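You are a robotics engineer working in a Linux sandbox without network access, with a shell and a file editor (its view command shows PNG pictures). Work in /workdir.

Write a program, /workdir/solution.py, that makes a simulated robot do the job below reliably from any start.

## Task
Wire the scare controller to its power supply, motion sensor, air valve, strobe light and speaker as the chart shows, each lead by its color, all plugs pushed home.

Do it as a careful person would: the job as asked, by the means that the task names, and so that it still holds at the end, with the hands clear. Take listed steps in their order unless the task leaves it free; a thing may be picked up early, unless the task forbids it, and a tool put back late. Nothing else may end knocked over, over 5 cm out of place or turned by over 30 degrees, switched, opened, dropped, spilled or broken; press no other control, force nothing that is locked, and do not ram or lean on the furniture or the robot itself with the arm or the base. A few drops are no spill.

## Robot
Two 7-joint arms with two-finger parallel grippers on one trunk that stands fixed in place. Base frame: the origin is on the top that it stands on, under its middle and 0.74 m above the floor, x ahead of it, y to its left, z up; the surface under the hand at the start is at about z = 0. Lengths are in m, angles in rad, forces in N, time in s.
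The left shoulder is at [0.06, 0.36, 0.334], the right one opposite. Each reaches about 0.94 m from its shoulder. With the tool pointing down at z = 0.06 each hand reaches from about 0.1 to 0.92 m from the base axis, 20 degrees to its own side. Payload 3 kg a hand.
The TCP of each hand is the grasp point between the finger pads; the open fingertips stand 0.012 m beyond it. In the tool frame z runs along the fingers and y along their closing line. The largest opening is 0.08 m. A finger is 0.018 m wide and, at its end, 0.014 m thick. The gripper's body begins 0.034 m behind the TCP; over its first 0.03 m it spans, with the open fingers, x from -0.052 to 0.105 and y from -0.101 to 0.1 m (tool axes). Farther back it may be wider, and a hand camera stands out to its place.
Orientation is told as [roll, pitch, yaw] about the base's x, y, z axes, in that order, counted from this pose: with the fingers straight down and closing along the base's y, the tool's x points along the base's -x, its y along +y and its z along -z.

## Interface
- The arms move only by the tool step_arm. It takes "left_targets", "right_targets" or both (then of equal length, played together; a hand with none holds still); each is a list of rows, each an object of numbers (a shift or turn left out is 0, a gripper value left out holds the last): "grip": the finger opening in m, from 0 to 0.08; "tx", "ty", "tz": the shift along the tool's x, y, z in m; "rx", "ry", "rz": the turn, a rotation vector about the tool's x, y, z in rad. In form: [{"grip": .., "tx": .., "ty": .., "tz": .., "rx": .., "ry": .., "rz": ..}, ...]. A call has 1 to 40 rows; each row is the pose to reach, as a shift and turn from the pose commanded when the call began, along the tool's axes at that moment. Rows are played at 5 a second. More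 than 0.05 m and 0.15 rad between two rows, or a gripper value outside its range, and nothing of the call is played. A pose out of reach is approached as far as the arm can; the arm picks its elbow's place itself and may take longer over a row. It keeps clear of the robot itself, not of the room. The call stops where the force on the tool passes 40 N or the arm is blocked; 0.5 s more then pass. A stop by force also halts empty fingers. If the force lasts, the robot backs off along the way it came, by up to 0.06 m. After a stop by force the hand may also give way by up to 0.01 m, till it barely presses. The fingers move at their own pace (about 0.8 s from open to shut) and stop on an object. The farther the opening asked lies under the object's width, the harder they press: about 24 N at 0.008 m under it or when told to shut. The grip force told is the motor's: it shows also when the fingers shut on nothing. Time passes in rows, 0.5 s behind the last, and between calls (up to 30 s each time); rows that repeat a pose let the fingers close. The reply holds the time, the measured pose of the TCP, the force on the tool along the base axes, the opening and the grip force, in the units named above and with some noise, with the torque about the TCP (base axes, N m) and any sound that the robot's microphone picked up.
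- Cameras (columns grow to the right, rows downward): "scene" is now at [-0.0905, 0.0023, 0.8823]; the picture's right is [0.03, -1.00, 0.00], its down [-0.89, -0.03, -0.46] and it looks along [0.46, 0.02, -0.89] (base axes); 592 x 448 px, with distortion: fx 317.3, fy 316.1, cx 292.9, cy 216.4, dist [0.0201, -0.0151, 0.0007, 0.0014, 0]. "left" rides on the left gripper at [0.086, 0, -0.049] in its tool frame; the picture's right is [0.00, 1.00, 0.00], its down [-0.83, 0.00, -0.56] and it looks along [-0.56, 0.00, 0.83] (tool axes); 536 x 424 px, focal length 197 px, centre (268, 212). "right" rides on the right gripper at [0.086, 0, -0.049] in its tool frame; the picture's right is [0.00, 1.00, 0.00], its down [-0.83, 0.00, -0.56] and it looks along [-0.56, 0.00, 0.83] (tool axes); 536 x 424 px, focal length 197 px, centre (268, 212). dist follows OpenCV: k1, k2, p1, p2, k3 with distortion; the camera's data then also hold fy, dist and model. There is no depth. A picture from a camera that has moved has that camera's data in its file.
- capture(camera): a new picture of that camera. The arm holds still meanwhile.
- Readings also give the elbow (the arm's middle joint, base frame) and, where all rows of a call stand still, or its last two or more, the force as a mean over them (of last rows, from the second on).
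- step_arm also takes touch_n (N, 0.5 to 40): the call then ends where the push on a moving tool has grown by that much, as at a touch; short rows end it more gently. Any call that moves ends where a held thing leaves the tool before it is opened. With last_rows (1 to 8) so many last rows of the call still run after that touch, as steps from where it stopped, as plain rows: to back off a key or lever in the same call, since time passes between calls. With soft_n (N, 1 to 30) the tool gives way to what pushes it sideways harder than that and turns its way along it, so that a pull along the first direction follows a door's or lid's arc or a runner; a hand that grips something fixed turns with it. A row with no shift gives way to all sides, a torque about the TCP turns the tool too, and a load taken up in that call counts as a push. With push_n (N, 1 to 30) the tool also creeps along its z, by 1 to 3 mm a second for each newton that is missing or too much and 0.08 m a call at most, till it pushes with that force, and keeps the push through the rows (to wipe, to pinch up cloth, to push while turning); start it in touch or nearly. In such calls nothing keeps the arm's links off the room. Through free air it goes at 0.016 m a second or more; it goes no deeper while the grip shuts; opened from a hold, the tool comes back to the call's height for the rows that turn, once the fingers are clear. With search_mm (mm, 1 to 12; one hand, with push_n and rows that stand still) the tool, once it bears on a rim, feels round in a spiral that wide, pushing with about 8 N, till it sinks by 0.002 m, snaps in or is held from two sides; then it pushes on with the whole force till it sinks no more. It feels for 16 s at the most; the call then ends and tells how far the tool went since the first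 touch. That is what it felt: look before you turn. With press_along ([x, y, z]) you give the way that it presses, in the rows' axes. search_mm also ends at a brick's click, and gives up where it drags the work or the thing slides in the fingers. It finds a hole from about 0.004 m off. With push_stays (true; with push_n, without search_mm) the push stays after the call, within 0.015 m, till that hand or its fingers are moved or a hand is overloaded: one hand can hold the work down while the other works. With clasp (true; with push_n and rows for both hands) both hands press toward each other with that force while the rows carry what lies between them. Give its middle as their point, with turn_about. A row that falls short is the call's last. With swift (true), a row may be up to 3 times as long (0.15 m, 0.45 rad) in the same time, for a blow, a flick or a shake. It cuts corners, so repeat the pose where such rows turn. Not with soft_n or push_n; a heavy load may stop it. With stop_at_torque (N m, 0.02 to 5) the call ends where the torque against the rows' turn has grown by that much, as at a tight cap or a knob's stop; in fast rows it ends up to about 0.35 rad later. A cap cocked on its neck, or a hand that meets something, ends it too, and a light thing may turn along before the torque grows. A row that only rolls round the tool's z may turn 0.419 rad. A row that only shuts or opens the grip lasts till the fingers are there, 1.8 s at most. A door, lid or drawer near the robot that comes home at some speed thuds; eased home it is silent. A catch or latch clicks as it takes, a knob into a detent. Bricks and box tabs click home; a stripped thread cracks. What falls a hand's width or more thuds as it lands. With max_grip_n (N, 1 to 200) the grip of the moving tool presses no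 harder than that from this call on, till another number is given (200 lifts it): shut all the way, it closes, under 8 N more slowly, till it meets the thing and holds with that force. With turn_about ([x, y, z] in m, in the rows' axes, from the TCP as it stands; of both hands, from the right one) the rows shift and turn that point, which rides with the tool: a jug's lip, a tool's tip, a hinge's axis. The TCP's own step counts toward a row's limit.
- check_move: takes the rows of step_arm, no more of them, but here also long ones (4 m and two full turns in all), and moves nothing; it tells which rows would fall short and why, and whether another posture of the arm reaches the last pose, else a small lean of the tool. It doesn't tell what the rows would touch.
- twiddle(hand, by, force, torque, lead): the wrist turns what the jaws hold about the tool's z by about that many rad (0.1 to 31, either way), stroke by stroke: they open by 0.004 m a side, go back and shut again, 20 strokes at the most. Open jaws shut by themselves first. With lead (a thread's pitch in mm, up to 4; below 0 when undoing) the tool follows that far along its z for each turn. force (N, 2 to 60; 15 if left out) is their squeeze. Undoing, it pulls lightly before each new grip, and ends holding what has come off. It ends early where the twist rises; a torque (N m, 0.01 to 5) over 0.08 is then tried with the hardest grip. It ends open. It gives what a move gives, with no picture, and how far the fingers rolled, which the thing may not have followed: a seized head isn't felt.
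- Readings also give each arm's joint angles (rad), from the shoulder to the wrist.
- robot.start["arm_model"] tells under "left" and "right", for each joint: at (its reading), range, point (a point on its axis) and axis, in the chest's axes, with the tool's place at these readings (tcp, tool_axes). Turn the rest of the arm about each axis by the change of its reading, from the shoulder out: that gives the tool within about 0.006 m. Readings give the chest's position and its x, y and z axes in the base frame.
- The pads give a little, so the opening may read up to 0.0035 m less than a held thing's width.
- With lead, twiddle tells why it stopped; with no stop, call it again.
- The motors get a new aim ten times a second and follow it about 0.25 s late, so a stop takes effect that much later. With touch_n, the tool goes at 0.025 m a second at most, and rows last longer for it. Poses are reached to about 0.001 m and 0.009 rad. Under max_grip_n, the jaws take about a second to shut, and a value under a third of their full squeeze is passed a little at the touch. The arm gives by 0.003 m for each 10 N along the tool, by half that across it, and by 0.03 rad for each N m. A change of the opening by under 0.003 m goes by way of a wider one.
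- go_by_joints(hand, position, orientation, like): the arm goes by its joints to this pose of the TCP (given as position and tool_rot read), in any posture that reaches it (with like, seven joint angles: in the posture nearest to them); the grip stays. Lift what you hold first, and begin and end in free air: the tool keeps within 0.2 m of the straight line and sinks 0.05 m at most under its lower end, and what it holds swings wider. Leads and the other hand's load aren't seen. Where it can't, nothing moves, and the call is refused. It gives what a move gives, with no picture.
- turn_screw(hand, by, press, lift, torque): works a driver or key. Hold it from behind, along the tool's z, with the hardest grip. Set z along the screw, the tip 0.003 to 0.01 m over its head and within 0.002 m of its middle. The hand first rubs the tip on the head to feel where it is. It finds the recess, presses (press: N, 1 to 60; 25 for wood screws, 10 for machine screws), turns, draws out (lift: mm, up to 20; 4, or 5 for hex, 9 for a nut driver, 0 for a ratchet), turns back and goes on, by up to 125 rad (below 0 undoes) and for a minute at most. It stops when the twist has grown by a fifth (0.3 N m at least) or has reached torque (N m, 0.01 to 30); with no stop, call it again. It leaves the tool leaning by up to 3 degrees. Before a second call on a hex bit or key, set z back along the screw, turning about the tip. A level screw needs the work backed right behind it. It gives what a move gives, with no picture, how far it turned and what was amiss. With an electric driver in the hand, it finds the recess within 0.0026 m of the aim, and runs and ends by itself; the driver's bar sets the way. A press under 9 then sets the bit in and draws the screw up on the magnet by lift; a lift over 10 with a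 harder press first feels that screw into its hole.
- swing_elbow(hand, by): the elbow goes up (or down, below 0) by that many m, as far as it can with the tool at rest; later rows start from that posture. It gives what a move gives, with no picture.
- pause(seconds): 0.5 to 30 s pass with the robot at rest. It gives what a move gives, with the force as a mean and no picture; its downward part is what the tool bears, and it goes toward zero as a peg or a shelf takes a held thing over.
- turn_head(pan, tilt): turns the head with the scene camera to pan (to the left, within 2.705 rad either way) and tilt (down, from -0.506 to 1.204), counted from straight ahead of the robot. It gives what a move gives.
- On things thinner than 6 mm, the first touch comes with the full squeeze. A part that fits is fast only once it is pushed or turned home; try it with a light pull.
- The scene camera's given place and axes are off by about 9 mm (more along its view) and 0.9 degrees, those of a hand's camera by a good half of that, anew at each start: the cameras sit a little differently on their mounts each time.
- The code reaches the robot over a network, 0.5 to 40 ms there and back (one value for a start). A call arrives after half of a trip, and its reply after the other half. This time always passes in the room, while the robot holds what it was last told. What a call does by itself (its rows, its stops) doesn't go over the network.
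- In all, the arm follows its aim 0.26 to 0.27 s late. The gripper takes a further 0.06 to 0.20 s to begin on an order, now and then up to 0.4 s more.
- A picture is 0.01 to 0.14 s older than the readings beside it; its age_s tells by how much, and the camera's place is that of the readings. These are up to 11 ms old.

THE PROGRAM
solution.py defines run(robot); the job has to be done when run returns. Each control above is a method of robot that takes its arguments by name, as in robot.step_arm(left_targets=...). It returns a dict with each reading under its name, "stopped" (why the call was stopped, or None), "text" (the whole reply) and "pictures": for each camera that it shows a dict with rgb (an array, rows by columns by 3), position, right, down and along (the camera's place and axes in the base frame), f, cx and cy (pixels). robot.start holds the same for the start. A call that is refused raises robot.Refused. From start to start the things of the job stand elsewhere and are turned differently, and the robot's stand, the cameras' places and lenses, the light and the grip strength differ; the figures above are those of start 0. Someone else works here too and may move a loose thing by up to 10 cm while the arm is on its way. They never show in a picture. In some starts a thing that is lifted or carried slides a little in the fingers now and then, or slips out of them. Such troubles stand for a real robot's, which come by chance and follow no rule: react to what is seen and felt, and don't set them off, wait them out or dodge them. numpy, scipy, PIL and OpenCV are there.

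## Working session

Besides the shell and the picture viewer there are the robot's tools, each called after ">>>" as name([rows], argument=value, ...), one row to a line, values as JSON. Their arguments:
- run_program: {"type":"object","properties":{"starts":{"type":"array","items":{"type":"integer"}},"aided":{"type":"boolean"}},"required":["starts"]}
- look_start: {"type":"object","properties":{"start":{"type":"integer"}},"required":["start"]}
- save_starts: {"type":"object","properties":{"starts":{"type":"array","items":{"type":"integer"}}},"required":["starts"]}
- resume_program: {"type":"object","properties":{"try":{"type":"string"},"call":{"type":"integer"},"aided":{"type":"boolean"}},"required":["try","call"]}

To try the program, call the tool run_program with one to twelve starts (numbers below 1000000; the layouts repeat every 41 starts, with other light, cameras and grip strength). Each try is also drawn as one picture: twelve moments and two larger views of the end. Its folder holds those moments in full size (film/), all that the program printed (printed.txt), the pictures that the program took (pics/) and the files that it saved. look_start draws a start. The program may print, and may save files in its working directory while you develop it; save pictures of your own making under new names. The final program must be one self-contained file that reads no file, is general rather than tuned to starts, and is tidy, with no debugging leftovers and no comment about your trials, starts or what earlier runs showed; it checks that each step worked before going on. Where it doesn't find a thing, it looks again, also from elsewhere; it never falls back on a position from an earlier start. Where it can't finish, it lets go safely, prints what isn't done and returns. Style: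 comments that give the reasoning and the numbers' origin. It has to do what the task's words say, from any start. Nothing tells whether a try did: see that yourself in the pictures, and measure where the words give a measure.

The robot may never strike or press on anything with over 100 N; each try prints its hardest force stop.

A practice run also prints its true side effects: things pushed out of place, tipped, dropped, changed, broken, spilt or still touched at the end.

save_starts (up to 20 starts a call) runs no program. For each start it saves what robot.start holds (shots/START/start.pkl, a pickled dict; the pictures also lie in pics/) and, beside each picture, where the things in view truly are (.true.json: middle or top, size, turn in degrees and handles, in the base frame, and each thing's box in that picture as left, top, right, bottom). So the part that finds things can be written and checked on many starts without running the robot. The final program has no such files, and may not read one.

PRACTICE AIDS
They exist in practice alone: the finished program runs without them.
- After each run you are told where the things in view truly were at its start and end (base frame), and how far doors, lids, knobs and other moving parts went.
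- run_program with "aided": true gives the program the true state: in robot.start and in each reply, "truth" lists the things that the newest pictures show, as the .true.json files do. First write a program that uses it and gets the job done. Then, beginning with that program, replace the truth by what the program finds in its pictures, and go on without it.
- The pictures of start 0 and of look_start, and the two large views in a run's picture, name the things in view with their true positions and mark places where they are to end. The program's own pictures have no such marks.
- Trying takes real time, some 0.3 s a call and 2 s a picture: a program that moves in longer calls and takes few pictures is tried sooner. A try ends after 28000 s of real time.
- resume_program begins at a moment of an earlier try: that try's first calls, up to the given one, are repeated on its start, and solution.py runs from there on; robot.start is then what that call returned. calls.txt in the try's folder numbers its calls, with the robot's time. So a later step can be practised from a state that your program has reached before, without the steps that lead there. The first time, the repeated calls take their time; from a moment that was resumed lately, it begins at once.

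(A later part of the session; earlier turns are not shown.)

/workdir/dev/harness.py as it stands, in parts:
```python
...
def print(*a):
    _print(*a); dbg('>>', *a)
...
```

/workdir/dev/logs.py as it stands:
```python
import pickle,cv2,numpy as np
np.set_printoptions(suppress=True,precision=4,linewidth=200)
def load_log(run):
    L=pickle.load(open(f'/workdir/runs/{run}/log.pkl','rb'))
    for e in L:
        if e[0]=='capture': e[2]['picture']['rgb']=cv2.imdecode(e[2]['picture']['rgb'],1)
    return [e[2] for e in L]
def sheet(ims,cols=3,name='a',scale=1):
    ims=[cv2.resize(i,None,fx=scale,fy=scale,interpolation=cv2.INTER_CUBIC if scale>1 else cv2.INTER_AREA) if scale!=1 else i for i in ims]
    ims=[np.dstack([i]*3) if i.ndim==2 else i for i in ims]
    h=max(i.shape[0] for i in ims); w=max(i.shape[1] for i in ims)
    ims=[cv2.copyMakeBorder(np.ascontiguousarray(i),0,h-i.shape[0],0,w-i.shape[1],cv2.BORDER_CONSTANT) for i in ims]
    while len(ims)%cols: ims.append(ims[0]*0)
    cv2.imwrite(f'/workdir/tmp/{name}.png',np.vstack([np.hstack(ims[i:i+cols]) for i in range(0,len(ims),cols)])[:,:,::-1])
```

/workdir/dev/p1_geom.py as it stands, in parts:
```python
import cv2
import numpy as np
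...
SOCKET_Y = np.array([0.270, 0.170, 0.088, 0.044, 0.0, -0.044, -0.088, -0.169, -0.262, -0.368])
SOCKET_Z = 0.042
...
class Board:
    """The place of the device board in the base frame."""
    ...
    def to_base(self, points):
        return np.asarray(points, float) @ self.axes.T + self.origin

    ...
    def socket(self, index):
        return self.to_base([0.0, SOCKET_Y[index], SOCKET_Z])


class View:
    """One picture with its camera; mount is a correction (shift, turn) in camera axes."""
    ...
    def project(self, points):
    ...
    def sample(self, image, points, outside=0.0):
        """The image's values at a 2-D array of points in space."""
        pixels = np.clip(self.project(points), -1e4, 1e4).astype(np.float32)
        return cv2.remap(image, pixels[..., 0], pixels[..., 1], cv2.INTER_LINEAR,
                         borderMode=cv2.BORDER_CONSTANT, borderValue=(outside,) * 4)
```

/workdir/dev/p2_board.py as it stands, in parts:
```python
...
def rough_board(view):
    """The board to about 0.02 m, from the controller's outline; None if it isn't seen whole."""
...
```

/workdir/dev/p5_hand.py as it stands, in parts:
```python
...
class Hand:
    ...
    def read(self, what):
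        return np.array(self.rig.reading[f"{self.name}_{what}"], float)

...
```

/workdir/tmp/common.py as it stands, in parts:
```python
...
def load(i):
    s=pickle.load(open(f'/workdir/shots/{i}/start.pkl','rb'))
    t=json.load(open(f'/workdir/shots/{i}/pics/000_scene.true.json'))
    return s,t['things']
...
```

View /workdir/tmp/a.png

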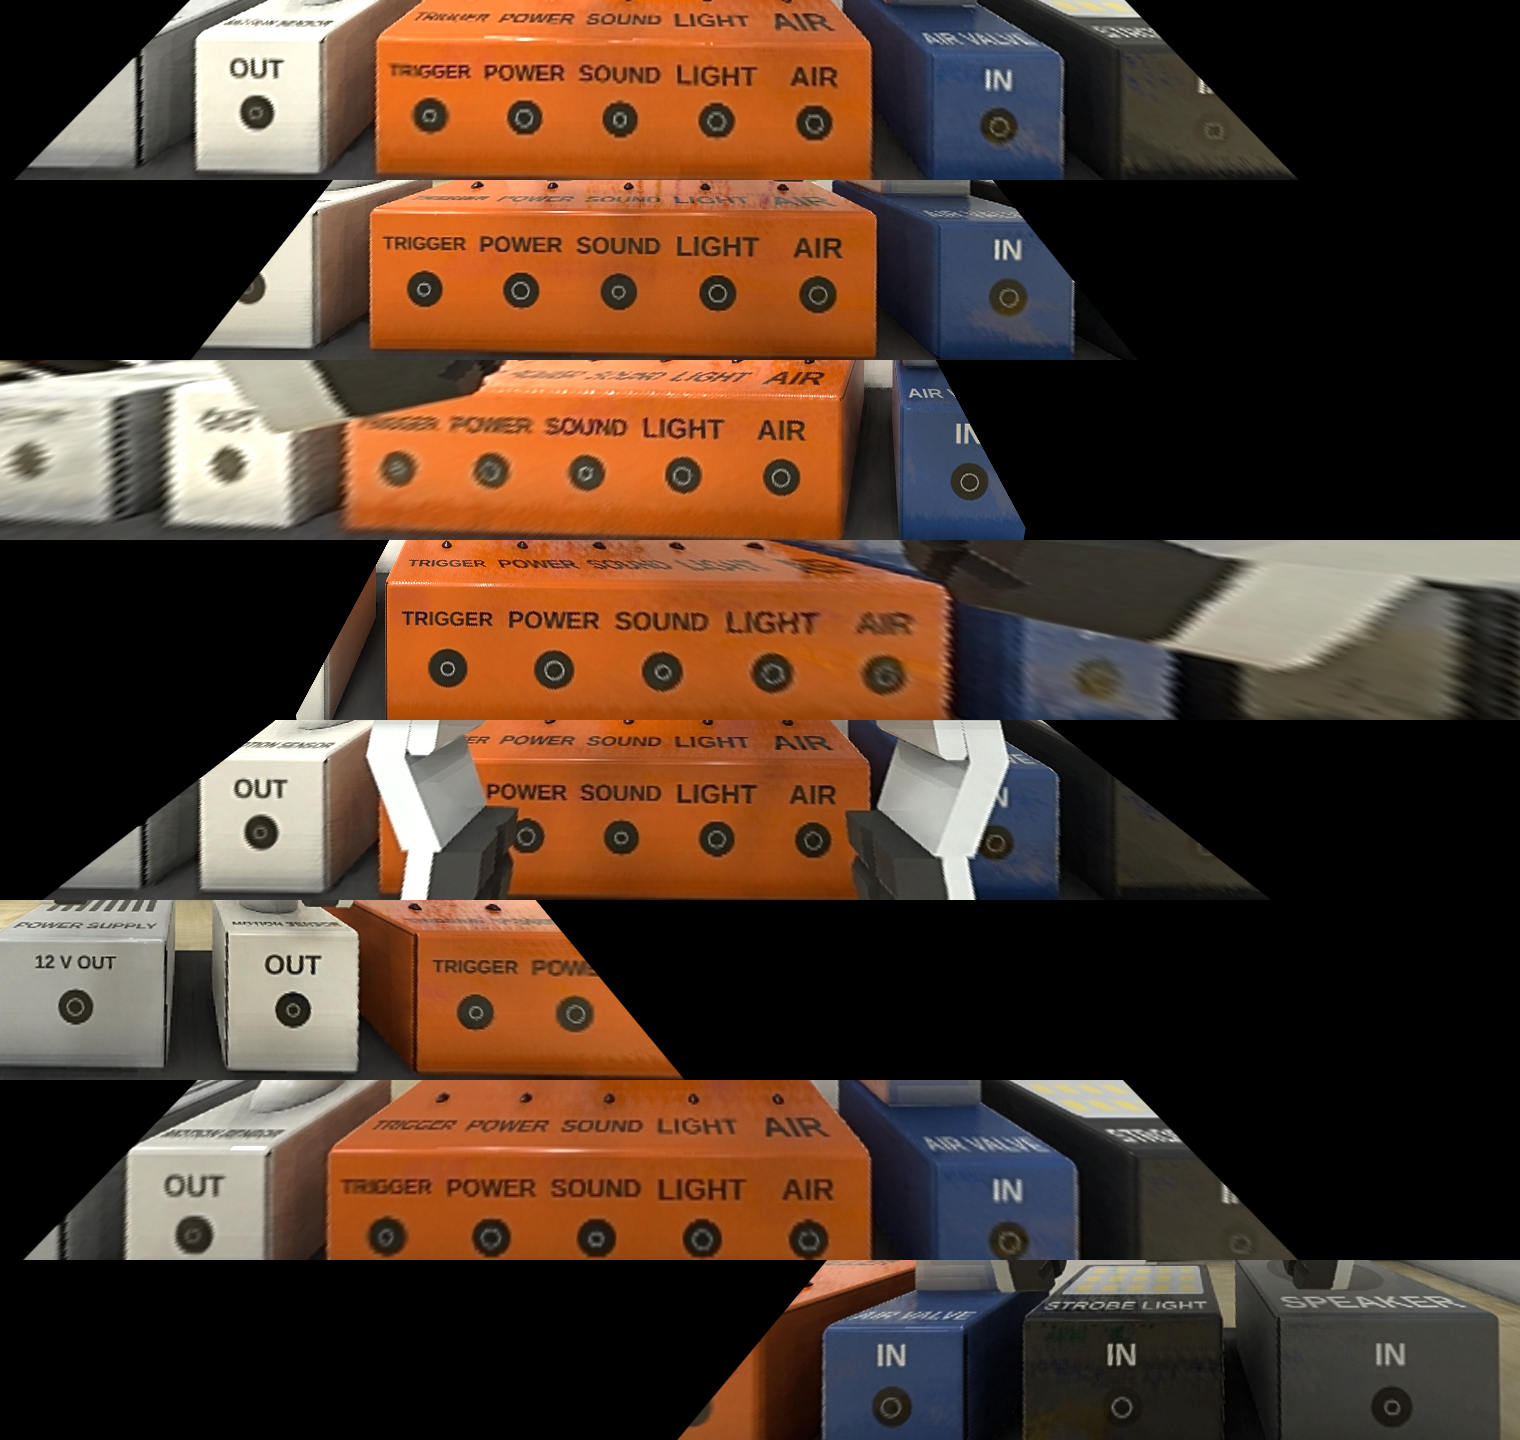

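```bash
cd /workdir/dev; cat >> p2_board.py <<'E'


def round_marks(view, board):
    """Centres (board y, z) of the socket-like marks on the devices' front faces.

    A socket is a dark disc with a metal ring.  The faces are drawn flat, and a place counts
    where the grey values within 11 mm depend on little else than the distance from it.
    """
    cell = 0.0005
    z, y = np.meshgrid(np.arange(0.0, 0.085, cell), np.arange(-0.44, 0.34, cell), indexing="ij")
    points = board.to_base(np.stack([0 * y, y, z], axis=-1))
    face = view.sample(view.rgb.astype(np.float32).mean(axis=2), points)
    seen = view.sample(np.ones(view.rgb.shape[:2], np.float32), points)
    radius = np.hypot(*np.mgrid[-22:23, -22:23])
    whole = (radius <= 22).astype(np.float32)
    mean = cv2.filter2D(face, -1, whole / whole.sum())
    spread = cv2.filter2D(face * face, -1, whole / whole.sum()) - mean ** 2
    explained = np.zeros_like(face)
    for inner in np.arange(0, 22, 1.375):
        ring = ((radius >= inner) & (radius < inner + 1.375)).astype(np.float32)
        explained += (cv2.filter2D(face, -1, ring / ring.sum()) - mean) ** 2 * ring.sum()
    score = explained / whole.sum() / (spread + 4.0)         # 4: the variance of the grain
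    score[cv2.erode(seen, whole.astype(np.uint8)) < 1] = 0
    marks = []
    for row, column in np.argwhere((score > 0.5) & (score == cv2.dilate(score, np.ones((21, 21))))):
        near = np.s_[max(row - 2, 0):row + 3, max(column - 2, 0):column + 3]
        weight = np.maximum(score[near] - 0.85 * score[row, column], 0)
        marks.append([np.average(y[near], weights=weight), np.average(z[near], weights=weight)])
    return np.array(marks).reshape(-1, 2)


def sight_sockets(view, board, rough):
    """{socket: its pixel}.  With a rough board, the controller's row of five is searched for."""
    marks = round_marks(view, board)
    found = {}
    if rough:
        for first, last in itertools.permutations(marks, 2):
            if 0.13 < first[0] - last[0] < 0.23 and abs(first[1] - last[1]) < 0.015:
                gaps = np.linalg.norm(np.linspace(first, last, 5)[:, None] - marks, axis=2)
                if gaps.min(axis=1).max() < 0.003 and abs(first[0] + last[0]) < 0.08:
                    found = dict(zip(range(2, 7), marks[gaps.argmin(axis=1)]))
    elif len(marks):
        for socket, y in enumerate(SOCKET_Y):
            gaps = np.linalg.norm(marks - [y, SOCKET_Z], axis=1)
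            if gaps.min() < 0.012:
                found[socket] = marks[gaps.argmin()]
    return {socket: view.project(board.to_base([0.0, *mark])) for socket, mark in found.items()}


def adjust(board, sightings):
    """The board and both cameras' mounts that explain all (hand, picture, sockets) best.

    Gives the board, {hand: mount} and the typical miss in pixels.
    """
    def misses(values):
        fitted, mounts = Board(*values[:3]), dict(zip(HANDS, values[3:].reshape(2, 6)))
        return np.concatenate([
            (View(picture, mounts[hand]).project(fitted.socket(list(sockets)))
             - list(sockets.values())).ravel() for hand, picture, sockets in sightings])

    # Pixels are good to about 0.4; a mount is off by some 6 mm and half a degree.
    spread = np.tile([0.006] * 3 + [0.01] * 3, 2)
    start = np.r_[board.origin[:2], board.yaw, np.zeros(12)]
    best = least_squares(lambda values: np.r_[misses(values) / 0.4, values[3:] / spread], start,
                         loss="soft_l1", f_scale=2.0, x_scale=0.01).x
    return Board(*best[:3]), dict(zip(HANDS, best[3:].reshape(2, 6))), np.median(abs(misses(best)))
E
sed -i 's/^import cv2$/import itertools\n\nimport cv2/; s/^DOWN = /HANDS = ("left", "right")\nDOWN = /' p1_geom.py
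sed -i 's/return self.to_base(\[0.0, SOCKET_Y\[index\], SOCKET_Z\])/return self.to_base(SOCKETS[index])/; s/^SOCKET_DISC = .*/SOCKETS = np.stack([np.zeros(10), SOCKET_Y, np.full(10, SOCKET_Z)], axis=1)/' p1_geom.py
cat > t1.py <<'E'
from logs import *
import time
exec(open('p1_geom.py').read()+open('p2_board.py').read())
ALL=[]
for run in ('009_start3','009_start16','009_start20','009_start24'):
    L=load_log(run)
    b=rough_board(View(L[0]['pictures']['scene'])); print(run,b.origin,b.yaw)
    S=[]; M={h:np.zeros(6) for h in HANDS}
    for i in (3,4,5,6,7,8,9,13,14,15,16,17,18,19):
        h=L[i]['camera']; v=View(L[i]['picture'],M[h]); t=time.time()
        s=sight_sockets(v,b,i in(3,13))
        if s: S.append((h,L[i]['picture'],s))
        b,M,e=adjust(b,S)
        print(i,list(s),b.origin[:2],round(b.yaw,4),M[h]*1000,round(e,2),round(time.time()-t,2))
    ALL.append((b,M,S))
pickle.dump([(np.r_[b.origin[:2],b.yaw],M,S) for b,M,S in ALL],open('../tmp/cal.pkl','wb'))
E
python3 t1.py
```

```text
009_start3 [0.4341 0.0331 0.    ] 0.010020899932499678
3 [2, 3, 4, 5, 6] [0.4568 0.0482] -0.0062 [ 0.0093  0.8671 -0.8887 -0.6001 -0.389  -0.386 ] 0.01 0.27
4 [1, 2, 3, 4, 5, 6, 7] [0.4533 0.0492] -0.0015 [ 0.2766 -1.079  -2.7576  1.2439  2.6149 -4.1454] 0.06 0.24
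5 [2, 3, 4, 5, 6] [0.4505 0.045 ] -0.002 [-3.8267 -1.9092 -5.1058  6.3263  2.043  -3.6989] 0.06 0.25
6 [2, 3, 4, 5, 6, 9] [0.4504 0.045 ] -0.001 [-3.4438 -2.2542 -5.3827  4.7855  0.4661 -4.1411] 0.06 0.26
7 [1, 2, 3, 4, 5, 6] [0.4504 0.0449] -0.0031 [-3.0945 -2.0825 -5.3061  5.7135 -1.4528 -1.8345] 0.09 0.26
8 [0, 1, 2, 3, 4, 5] [0.4504 0.045 ] -0.0011 [-3.0597 -1.7529 -5.5263  7.1473 -1.5375 -4.1466] 0.1 0.27
9 [0, 1, 2, 3, 4] [0.4504 0.045 ] -0.001 [-3.1249 -1.7668 -5.511   7.0841 -1.2297 -4.1937] 0.09 0.27
13 [2, 3, 4, 5, 6] [0.4504 0.045 ] -0.0009 [ 0.019  -0.8274  0.5513  0.5678 -1.0364  6.0622] 0.08 0.28
14 [1, 2, 3, 4, 5, 6, 7] [0.4504 0.045 ] -0.0011 [ 0.4308 -1.2397  0.9052 -1.3878 -2.1708  6.6452] 0.09 0.28
15 [2, 3, 4, 5, 6, 7] [0.4505 0.045 ] -0.001 [ 0.3563 -1.3685  0.9597 -2.766  -2.4579  6.8655] 0.1 0.27
16 [2, 3, 4, 5, 6] [0.4506 0.045 ] -0.0009 [ 0.5173 -1.3999  1.0499 -3.1987 -2.8581  6.8791] 0.1 0.28
17 [1, 2, 3, 4, 5, 6] [0.4506 0.045 ] -0.0014 [ 0.7478 -1.277   1.0572 -2.5037 -4.136   7.4764] 0.1 0.28
18 [3, 4, 5, 6, 7, 8, 9] [0.4506 0.045 ] -0.0014 [ 0.3971 -1.3146  1.1304 -2.5245 -2.1111  7.0504] 0.11 0.31
19 [6, 7, 8, 9] [0.4506 0.0449] -0.0014 [ 0.4438 -1.3182  1.1428 -2.5528 -2.1363  7.0331] 0.11 0.33
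009_start16 [ 0.4669 -0.0791  0.    ] 0.011027389795370886
3 [2, 3, 4, 5, 6] [ 0.4537 -0.0609] -0.0065 [-0.0014 -1.0551  1.0783  0.5907 -0.6183 -0.6041] 0.04 0.25
4 [2, 3, 4, 5, 6, 7] [ 0.4507 -0.0596] -0.0032 [ 0.2145 -3.0185 -0.6473  1.2662  4.8667 -3.1553] 0.05 0.25
5 [0, 1, 2, 3, 4, 5, 6, 7] [ 0.4515 -0.056 ] -0.0015 [ 3.8565 -2.5403  0.274   1.1791  5.0805 -4.4776] 0.13 0.27
6 [2, 3, 4, 5, 6, 7, 9] [ 0.4516 -0.0559] -0.0004 [ 4.232  -2.3767  0.2327  1.1388  3.4615 -4.9571] 0.2 0.26
7 [1, 3, 4, 5, 6] [ 0.4515 -0.0559] -0.001 [ 4.2452 -2.5582  0.1357  0.0398  3.29   -4.4325] 0.18 0.25
8 [0, 1, 2, 3, 4] [ 0.4516 -0.0559] -0.0027 [ 4.549  -2.4819 -0.0013  0.0476  1.1747 -4.5344] 0.22 0.26
9 [0, 1, 2, 3] [ 0.4516 -0.0559] -0.0022 [ 4.5549 -2.3867 -0.0617  0.4126  1.0539 -4.9269] 0.2 0.26
13 [2, 3, 4, 5, 6] [ 0.4516 -0.0559] -0.0022 [-3.0102  8.0902  5.1493 -3.7376 -2.0927  4.4648] 0.15 0.29
14 [2, 3, 4, 5, 6, 7] [ 0.4516 -0.0559] -0.0025 [-3.5019  7.5645  5.7302 -6.2358  2.3039  4.9934] 0.19 0.28
15 [2, 3, 4, 5, 6, 7, 9] [ 0.4514 -0.0556] -0.0025 [-2.1196  7.7642  5.5888 -4.9145 -1.9669  4.4148] 0.23 0.3
16 [2, 3, 4, 5, 6] [ 0.4513 -0.0554] -0.0025 [-2.2715  7.5026  5.3811 -6.096  -0.657   4.7969] 0.2 0.3
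17 [1, 3, 4, 5, 6] [ 0.4513 -0.0554] -0.0026 [-2.3874  7.4033  5.3172 -6.7351 -0.0387  5.2099] 0.18 0.29
18 [5, 6, 7, 8, 9] [ 0.4513 -0.0554] -0.0019 [-2.294   7.3905  5.2832 -6.6898 -0.3314  4.3595] 0.2 0.3
19 [7, 8, 9] [ 0.4513 -0.0555] -0.0008 [-2.3028  7.2624  5.3994 -7.3205  0.1618  3.8841] 0.19 0.3
009_start20 [0.4142 0.0832 0.    ] 0.005748144649360111
3 [2, 3, 4, 5, 6] [0.4533 0.0879] -0.0175 [-0.0036  2.8932 -2.9577 -2.0887 -1.6821 -1.6448] 0.03 0.25
4 [1, 2, 3, 4, 5, 6, 7] [0.4466 0.0923] 0.0041 [ -0.0028  -2.5908  -7.4831  -5.3132  14.0087 -16.8261] 0.07 0.25
5 [2, 3, 4, 5, 6] [0.4511 0.0952] 0.0051 [  2.6834  -1.0233  -3.716  -11.5405  14.6832 -17.849 ] 0.14 0.25
6 [2, 3, 4, 5, 6, 7] [0.4511 0.0958] 0.0053 [  3.4552  -0.4074  -3.8982  -9.2066  13.9562 -17.2978] 0.2 0.27
7 [2, 3, 4, 5, 6] [0.4511 0.0957] 0.0026 [  4.0141  -0.2875  -3.8788  -8.6366  11.1684 -16.2309] 0.18 0.26
8 [0, 1, 2, 3, 4, 5] [0.4513 0.0956] -0.004 [  5.1856  -0.3789  -4.0541  -8.871    5.3518 -11.9196] 0.27 0.27
9 [0, 1, 2, 3, 4] [0.4513 0.0957] -0.0016 [  5.0116  -0.2273  -4.1505  -8.2226   6.431  -13.7305] 0.25 0.28
13 [2, 3, 4, 5, 6] [0.4513 0.0957] -0.0015 [ 0.4587  2.457   0.9507 -1.4651 -1.5648  4.2074] 0.23 0.29
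14 [1, 2, 3, 4, 5, 6, 7] [0.4513 0.0957] -0.0015 [ 0.9321  2.6189  0.9583 -0.8093 -3.3903  4.6636] 0.21 0.28
15 [2, 3, 4, 5, 6, 7] [0.4512 0.0954] -0.0015 [ 0.9577  2.0831  0.7428 -2.7968 -4.9689  4.9492] 0.2 0.29
16 [1, 2, 3, 4, 5, 6] [0.4513 0.0954] -0.0015 [ 1.1052  1.926   0.7777 -3.4659 -5.1689  5.2204] 0.19 0.3
17 [2, 3, 4, 5, 6, 8] [0.4513 0.0955] -0.0012 [ 1.0273  1.9638  0.7941 -3.3216 -4.7373  4.4043] 0.17 0.3
18 [3, 4, 5, 6, 7, 8, 9] [0.4512 0.0954] -0.0021 [ 1.0407  1.7318  0.9583 -4.3581 -4.6188  5.3234] 0.18 0.3
19 [5, 6, 7, 8, 9] [0.4512 0.0954] -0.0015 [ 1.0065  1.6703  0.9447 -4.5929 -4.2001  4.8047] 0.2 0.29
009_start24 [0.4241 0.0533 0.    ] 0.004820129027880572
3 [2, 3, 4, 5, 6] [0.4523 0.0441] -0.0006 [ 0.0045  1.5013 -1.5477 -1.0362 -2.0545 -1.9959] 0.05 0.26
4 [1, 2, 3, 4, 5, 6, 7] [0.4451 0.0425] -0.0073 [ 0.131  -4.468  -6.333  -4.5286 -8.083   2.3311] 0.04 0.25
5 [1, 2, 3, 4, 5, 6] [0.4502 0.0446] -0.0075 [  2.2837  -3.7981  -1.9831 -17.7332  -8.7012   2.5144] 0.09 0.26
6 [2, 3, 4, 5, 6] [0.4499 0.0441] -0.0068 [  2.2682  -4.1872  -2.3227 -18.3455  -9.9895   2.2429] 0.12 0.26
7 [2, 3, 4, 5, 6] [0.45   0.0442] -0.003 [  1.7053  -3.6804  -2.2515 -15.7285  -6.8803  -0.0522] 0.15 0.26
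8 [0, 1, 2, 3, 4, 5] [0.4501 0.0443] -0.003 [  2.2322  -3.4636  -2.4583 -14.8342  -9.3768  -0.3028] 0.16 0.27
9 [0, 1, 2, 3] [0.4502 0.0443] -0.0021 [  2.1455  -3.455   -2.47   -14.8437  -8.9196  -0.8149] 0.13 0.27
13 [2, 3, 4, 5, 6] [0.4502 0.0443] -0.0022 [  0.2771  -1.015  -11.749   -0.0156   0.0419  -6.7172] 0.12 0.28
14 [1, 2, 3, 4, 5, 6, 7] [0.4502 0.0443] -0.0022 [ -1.1399   0.6584 -12.0473   6.8526   5.3159  -8.3452] 0.09 0.28
15 [1, 2, 3, 4, 5, 6] [0.4504 0.0445] -0.002 [ -1.0878   0.5448 -11.5777   4.7774   5.3209  -7.9442] 0.16 0.29
16 [1, 2, 3, 4, 5, 6] [0.4506 0.0445] -0.0018 [ -0.8988   0.2788 -11.4865   2.7713   5.1406  -7.6625] 0.15 0.3
17 [0, 2, 3, 4, 5, 6] [0.4506 0.0445] -0.002 [ -0.7103   0.3901 -11.487    3.4168   4.3484  -8.1692] 0.14 0.3
18 [2, 3, 4, 5, 6, 7, 8, 9] [0.4505 0.0445] -0.0024 [ -0.7374   0.3709 -11.4324   3.3732   4.6759  -7.9812] 0.14 0.31
19 [5, 6, 7, 8, 9] [0.4505 0.0445] -0.0021 [ -0.7094   0.3416 -11.4095   3.2694   4.8135  -8.1791] 0.14 0.32
```

```bash
cd /workdir/dev; cat > t2.py <<'E'
from logs import *
exec(open('p1_geom.py').read()+open('p2_board.py').read())
A=pickle.load(open('../tmp/cal.pkl','rb'))
def res(x,full=False):
    P=SOCKETS+x[:30].reshape(10,3); r=[]
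    for k,(b,M,S) in enumerate(A):
        v=x[30+15*k:45+15*k]; B=Board(*v[:3]); m=dict(zip(HANDS,v[3:].reshape(2,6)))
        for h,p,s in S:
            e=View(p,m[h]).project(B.to_base(P[list(s)]))-list(s.values()); r+=list(e.ravel()/0.3)
            if full: print(k,h,{j:tuple(np.round(q,1).tolist()) for j,q in zip(s,e) if abs(q).max()>0.5})
        r+=list(v[3:]/np.tile([0.006]*3+[0.01]*3,2))
    d=x[:30].reshape(10,3)
    r+=list(d[4,:2]*1e5)+[(d[2,0]-d[6,0])*1e5]+list(d[:,0]/0.002)
    return np.array(r)
x=np.r_[np.zeros(30),np.concatenate([np.r_[b,M['left'],M['right']] for b,M,S in A])]
s=least_squares(res,x,loss='soft_l1',f_scale=2,x_scale=0.01)
print((SOCKETS+s.x[:30].reshape(10,3))*1000); print(s.x[30:].reshape(4,15)*1000); print(np.median(abs(s.fun))*0.3)
res(s.x,True)
E
python3 t2.py | grep -v '{}'
```

```text
[[   0.2495  270.1397   41.8219]
 [  -0.0518  170.1343   41.8736]
 [  -0.0411   88.0112   41.8045]
 [  -0.005    44.0323   41.7847]
 [  -0.       -0.       41.8081]
 [   0.0169  -44.0422   41.8053]
 [  -0.0411  -88.0797   41.8565]
 [  -0.0697 -170.1941   41.8606]
 [  -0.0401 -263.1113   41.8965]
 [   0.691  -370.7573   41.4413]]
[[450.7192  45.0265  -0.3027   0.6909  -1.2266   0.7839  -1.4207  -4.0131   6.5279  -3.3527  -1.8351  -5.4159   6.8006  -0.2947  -4.4892]
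 [451.2491 -55.2363   0.1723  -2.2471   7.3269   5.0457  -5.992   -0.6446   2.7363   4.8959  -2.6703  -0.5335   1.4479   2.2397  -5.9957]
 [451.3784  95.463   -0.1283   1.2391   1.8024   0.6502  -3.4252  -5.7903   4.3902   4.6478  -0.3522  -4.2064  -8.0834   6.9431 -14.1627]
 [450.7079  44.5745  -0.6544  -0.5712   0.4115 -11.7429   4.0888   3.4012  -8.8023   1.9772  -3.5233  -2.2573 -15.7266  -7.2772  -1.5188]]
0.11479233207813877
0 right {9: (0.1, 0.5)}
0 right {1: (-3.7, 1.3)}
0 right {5: (-0.1, 0.5)}
0 left {7: (-0.5, 0.3)}
0 left {1: (-0.6, 0.1)}
1 right {7: (0.1, 0.9)}
1 right {6: (-0.6, -0.1), 7: (-0.7, -0.2)}
1 right {0: (-0.2, -0.8), 2: (-0.7, -0.1), 3: (-1.0, 0.1), 4: (-1.7, 0.3)}
1 right {0: (0.5, 0.3)}
1 left {2: (0.4, 0.5), 3: (0.7, 0.2), 4: (0.7, 0.1), 5: (0.7, 0.1), 7: (0.0, 0.6), 9: (0.8, -0.0)}
1 left {7: (-0.5, -0.0), 9: (-0.9, 0.8)}
1 left {7: (0.0, -0.8), 8: (-0.3, -1.3), 9: (0.3, -1.8)}
2 right {6: (0.5, -0.1)}
2 right {1: (-0.1, -0.5), 2: (-0.3, -0.7), 3: (-0.3, -0.6), 4: (-0.2, -0.7), 5: (-0.2, -0.9)}
2 left {9: (0.6, -0.3)}
3 right {2: (0.9, -0.6), 3: (0.8, -0.4), 4: (0.7, -0.4)}
3 left {1: (0.5, 0.6)}
```

```bash
cd /workdir/dev; sed -i 's/^SOCKET_Y = .*/SOCKET_Y = np.array([0.270, 0.170, 0.088, 0.044, 0.0, -0.044, -0.088, -0.170, -0.263, -0.370])/' p1_geom.py
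cat > t3.py <<'E'
from logs import *
exec(open('p1_geom.py').read()+open('p2_board.py').read())
A=pickle.load(open('../tmp/cal.pkl','rb'))
ims=[]
for (b,M,S),run in zip(A,('009_start3','009_start16','009_start20','009_start24')):
    L=load_log(run); b=Board(*b)
    for i in (10,20):
        v=View(L[i]['picture'],M[L[i]['camera']])
        X,Y=np.meshgrid(np.arange(.04,-.40,-.001),np.arange(.48,-.62,-.001),indexing='ij')
        im=cv2.convertScaleAbs(v.sample(v.rgb,b.to_base(np.stack([X,Y,0*X+0.007],-1))),alpha=1.3)
        ims.append(im[:,:900] if i==10 else im[:,200:])
sheet(ims,2)
E
python3 t3.py
```

```text
(no output)
```

View /workdir/tmp/a.png

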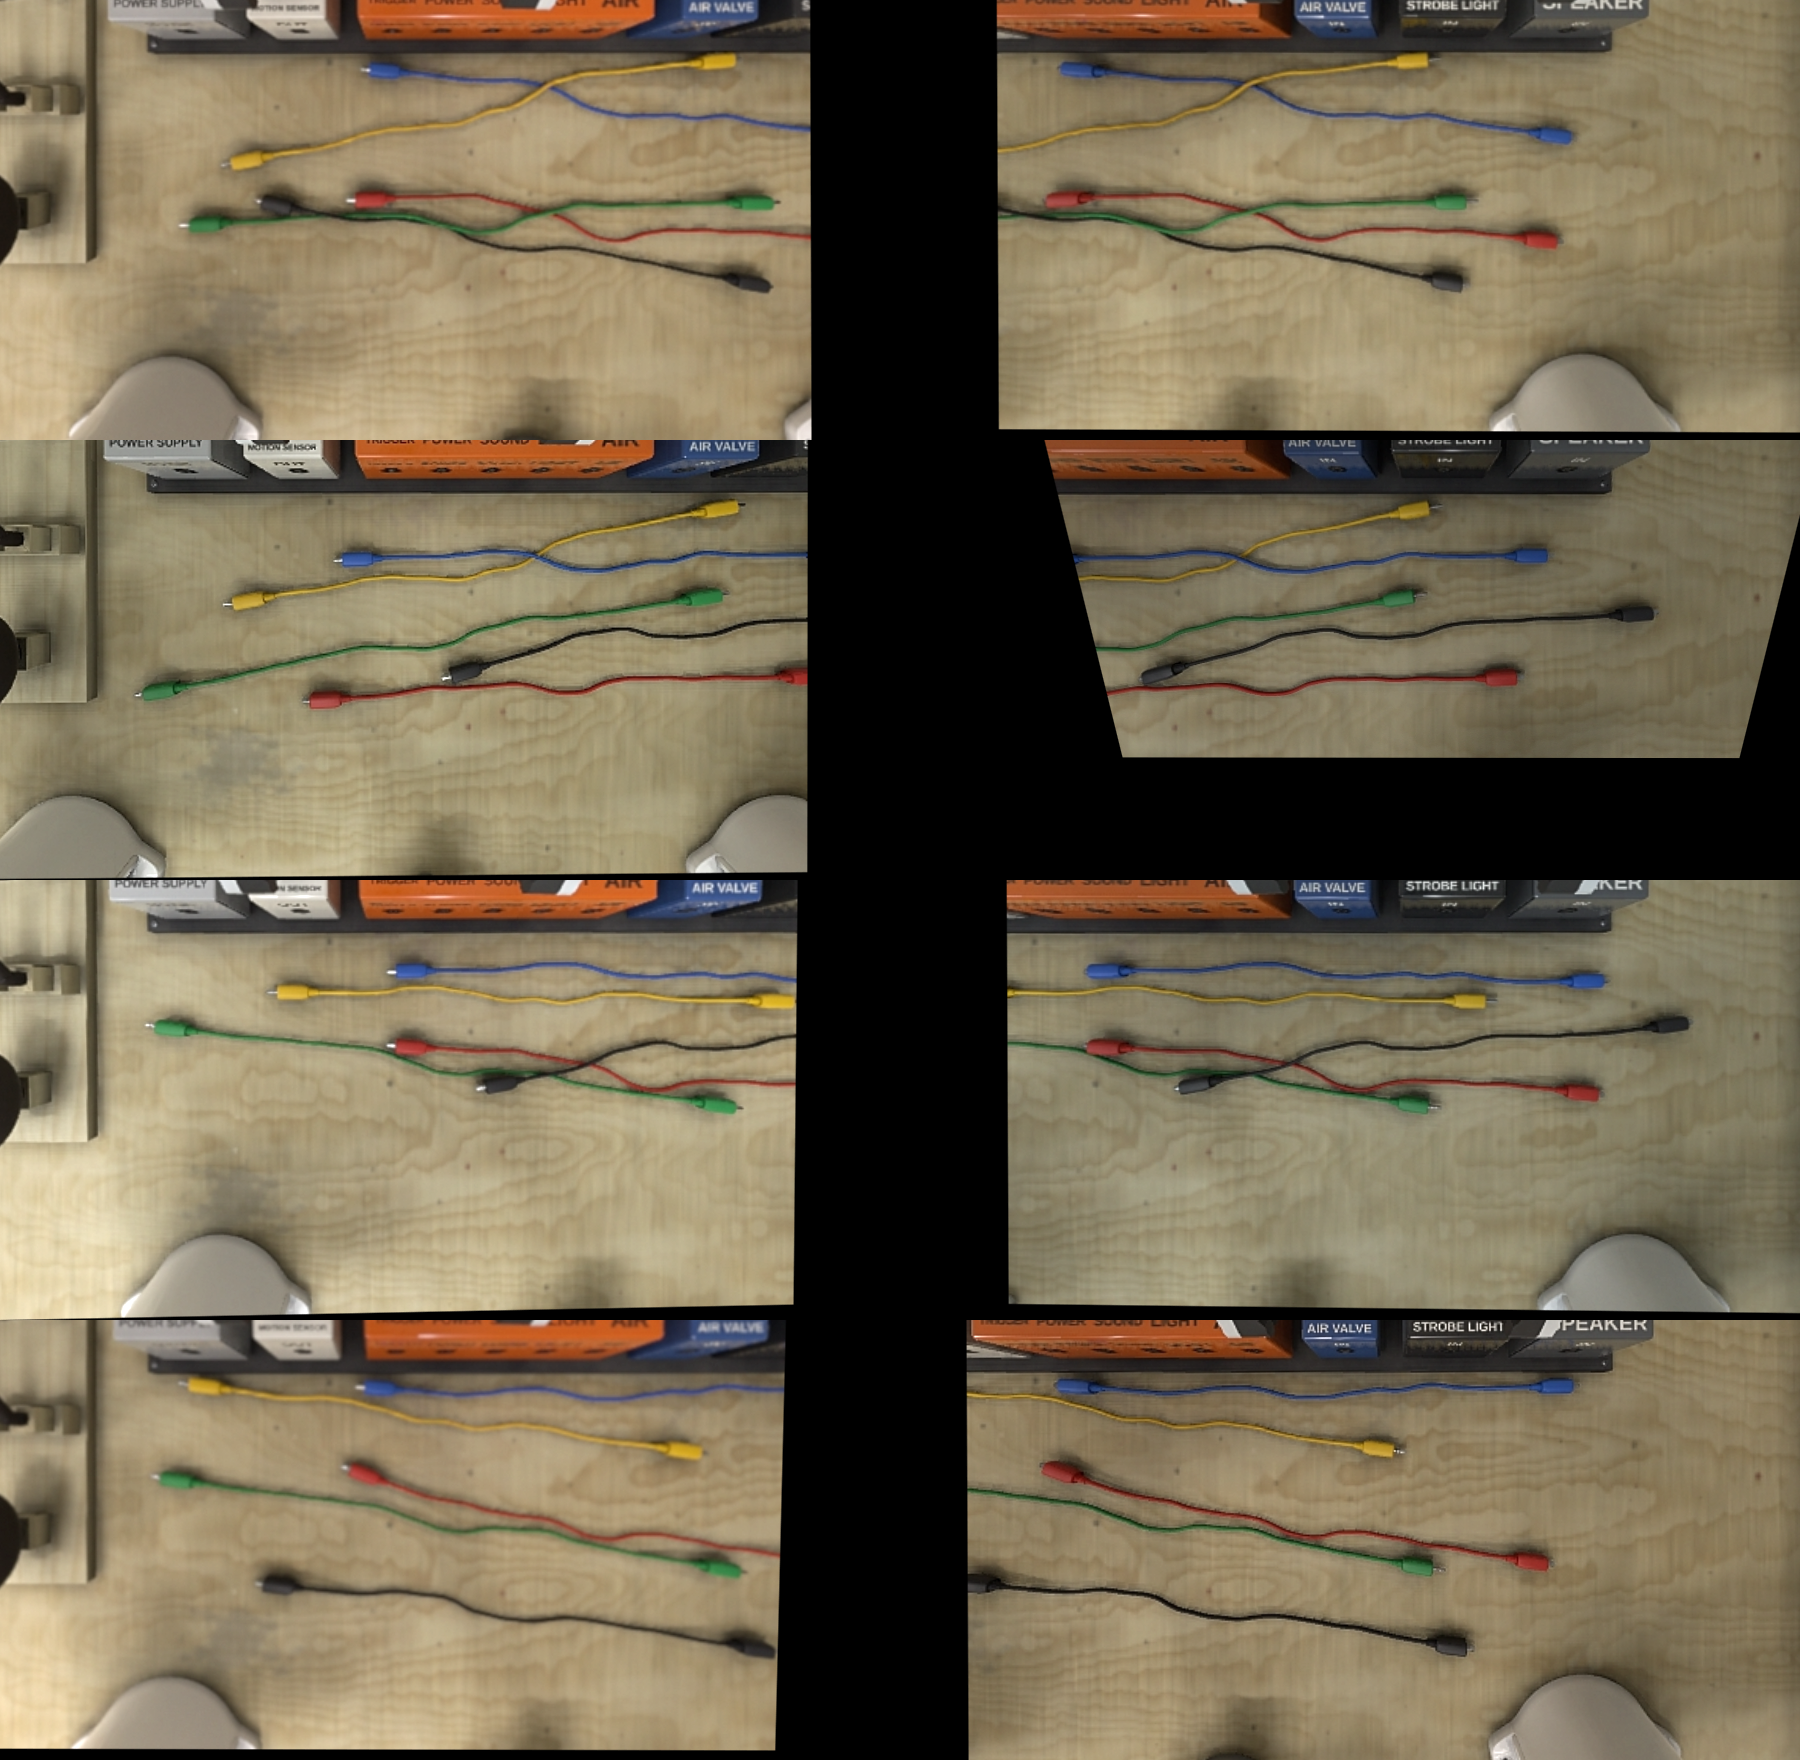

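```bash
cd /workdir/dev; cat > t4.py <<'E'
from logs import *
exec(open('p1_geom.py').read()+open('p2_board.py').read())
A=pickle.load(open('../tmp/cal.pkl','rb'))
D={}
for (b,M,S),run in zip(A,('009_start3','009_start16','009_start20','009_start24')):
    L=load_log(run); b=Board(*b)
    for i in (3,5,6,7,10,11,13,15,16,17,20,21):
        v=View(L[i]['picture'],M[L[i]['camera']])
        X,Y=np.meshgrid(np.arange(-.03,-.30,-.004),np.arange(.36,-.5,-.004),indexing='ij')
        P=b.to_base(np.stack([X,Y,0*X],-1)); im=v.sample(v.rgb.astype(np.float32),P,-1e6); ok=im[...,0]>0
        T=np.median(im[ok],axis=0)
        D.setdefault('table',[]).append(np.r_[T/T[1],T[1]])
        for t in L[i]['truth']:
            if t['name'].endswith('plug'):
                c=v.sample(v.rgb.astype(np.float32),np.array(t['centre'])+np.array([[[0,0,0.003],[0,0.005,0.003],[0,-0.005,0.003],[0.002,0,0.003],[-0.002,0,0.003]]]),-1e6)[0].mean(0)
                if c[0]>0: D.setdefault(t['name'],[]).append(np.r_[np.log((c+4)/(T+4)),0])
for k,v in D.items():
    v=np.array(v)
    if k!='table': v=np.c_[v[:,0]-v[:,1],v[:,2]-v[:,1],v[:,1]]
    print(k,len(v)); print(np.percentile(v,[1,10,50,90,99],axis=0).T.round(2))
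L=load_log('009_start24')
sheet([L[i]['picture']['rgb'][r:r+110,c:c+140] for i,r,c in ((10,50,250),(10,170,270),(20,60,100),(20,170,100),(7,0,380),(17,20,0))],3,scale=4)
E
python3 t4.py
```

```text
table 48
[[  1.06   1.07   1.11   1.14   1.15]
 [  1.     1.     1.     1.     1.  ]
 [  0.74   0.75   0.77   0.79   0.8 ]
 [ 82.69  89.49 104.35 117.17 127.68]]
yellow plug 61
[[ 0.09  0.1   0.11  0.13  0.13]
 [-1.46 -1.37 -1.01 -0.79 -0.45]
 [-0.1   0.04  0.13  0.22  0.26]]
blue plug 61
[[-0.61 -0.56 -0.49 -0.37 -0.03]
 [ 0.19  0.71  0.82  0.85  0.87]
 [-1.38 -0.69 -0.52 -0.38 -0.3 ]]
red plug 49
[[ 0.65  0.69  0.93  1.    1.01]
 [ 0.11  0.13  0.15  0.19  0.2 ]
 [-0.98 -0.95 -0.84 -0.64 -0.48]]
black plug 45
[[-0.1  -0.09 -0.08 -0.06 -0.04]
 [ 0.19  0.23  0.25  0.26  0.28]
 [-1.43 -1.17 -0.96 -0.63 -0.5 ]]
green plug 40
[[-1.   -0.96 -0.76 -0.69 -0.58]
 [-0.36 -0.35 -0.26 -0.19 -0.15]
 [-0.22 -0.13 -0.05  0.03  0.1 ]]
```

View /workdir/tmp/a.png

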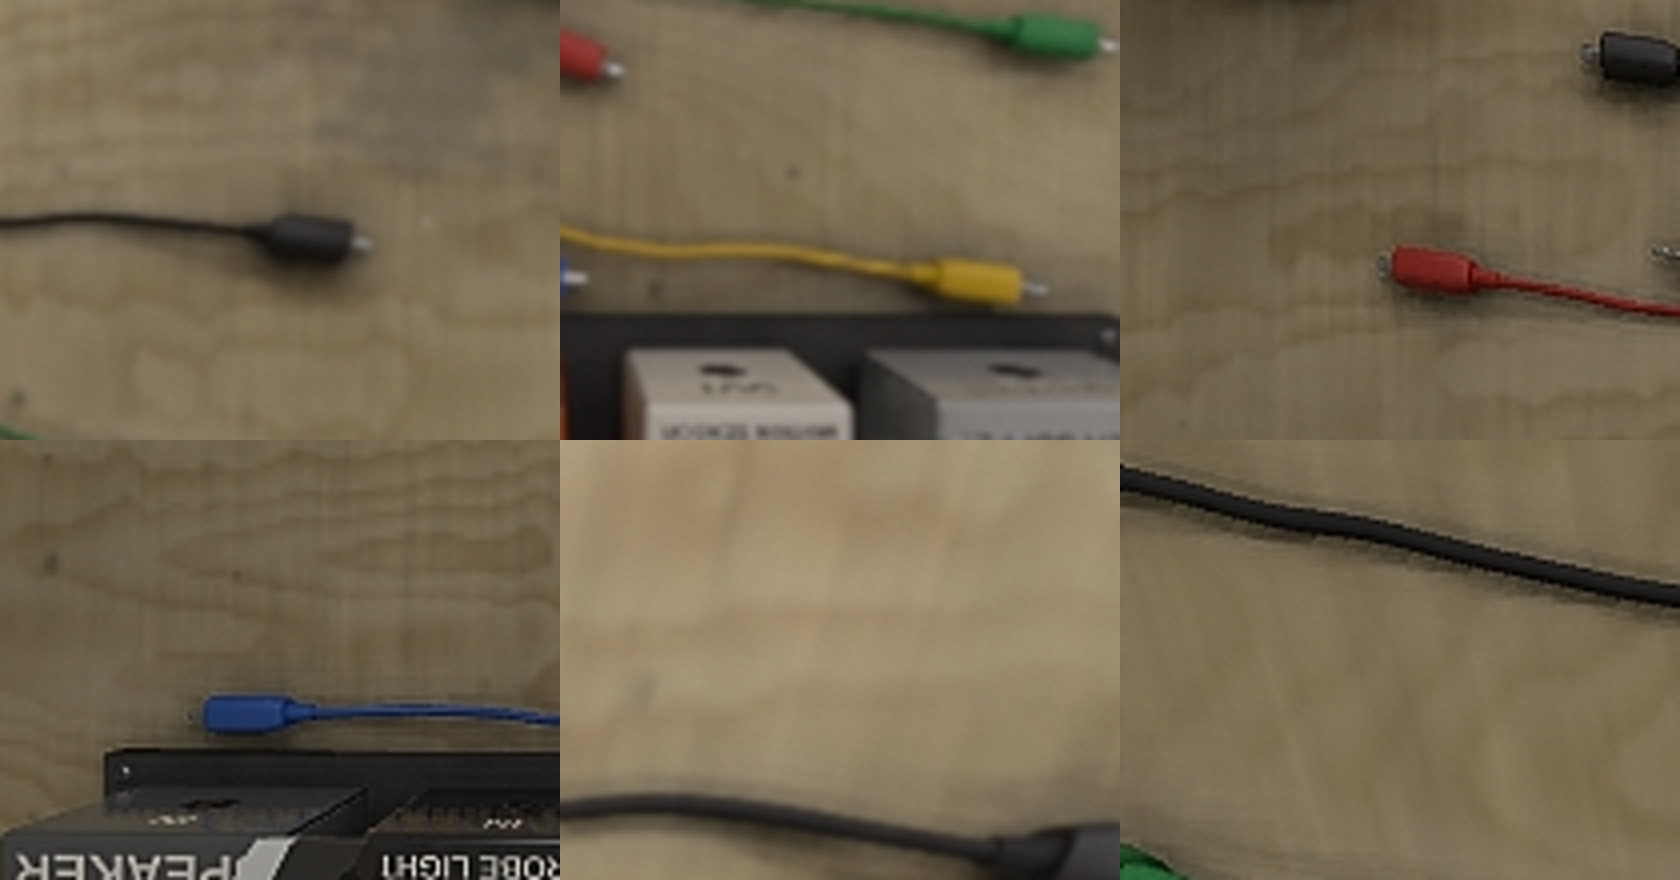

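```bash
cd /workdir/dev; cat > t5.py <<'E'
from logs import *
exec(open('p1_geom.py').read()+open('p2_board.py').read())
A=pickle.load(open('../tmp/cal.pkl','rb'))
b,M,S=A[1]; b=Board(*b); L=load_log('009_start16')
ims=[]
# side and front elevations through the valve and the sensor
for i,y0 in ((6,-0.17),(15,-0.17),(5,0.17),(16,0.17)):
    v=View(L[i]['picture'],M[L[i]['camera']])
    Z,X=np.meshgrid(np.arange(.13,0,-.00033),np.arange(-.03,.12,.00033),indexing='ij')
    im=cv2.convertScaleAbs(v.sample(v.rgb,b.to_base(np.stack([X,0*X+y0,Z],-1))),alpha=1.4)
    im[::30,::3]=255; im[::3,::30]=255; ims.append(im)
S=pickle.load(open('/workdir/runs/004_start0/shots_a.pkl','rb'))
S5=pickle.load(open('/workdir/runs/005_start0/shots_a.pkl','rb'))
print(len(S5),[(s[0],s[2].get(s[0]+'_gripper_width')) for s in S5])
ims+=[cv2.resize(s[1]['rgb'][190:350,178:358],None,fx=2.5,fy=2.5)[::-1,::-1] for s in S5 if s[0]!='scene'][:8]
sheet(ims,4)
E
python3 t5.py
```

```text
10 [('left', 0.0298), ('left', 0.0298), ('left', 0.0136), ('left', 0.0136), ('left', 0.0136), ('left', 0.0136), ('left', 0.0136), ('right', 0.0801), ('left', 0.0136), ('right', 0.0802)]
```

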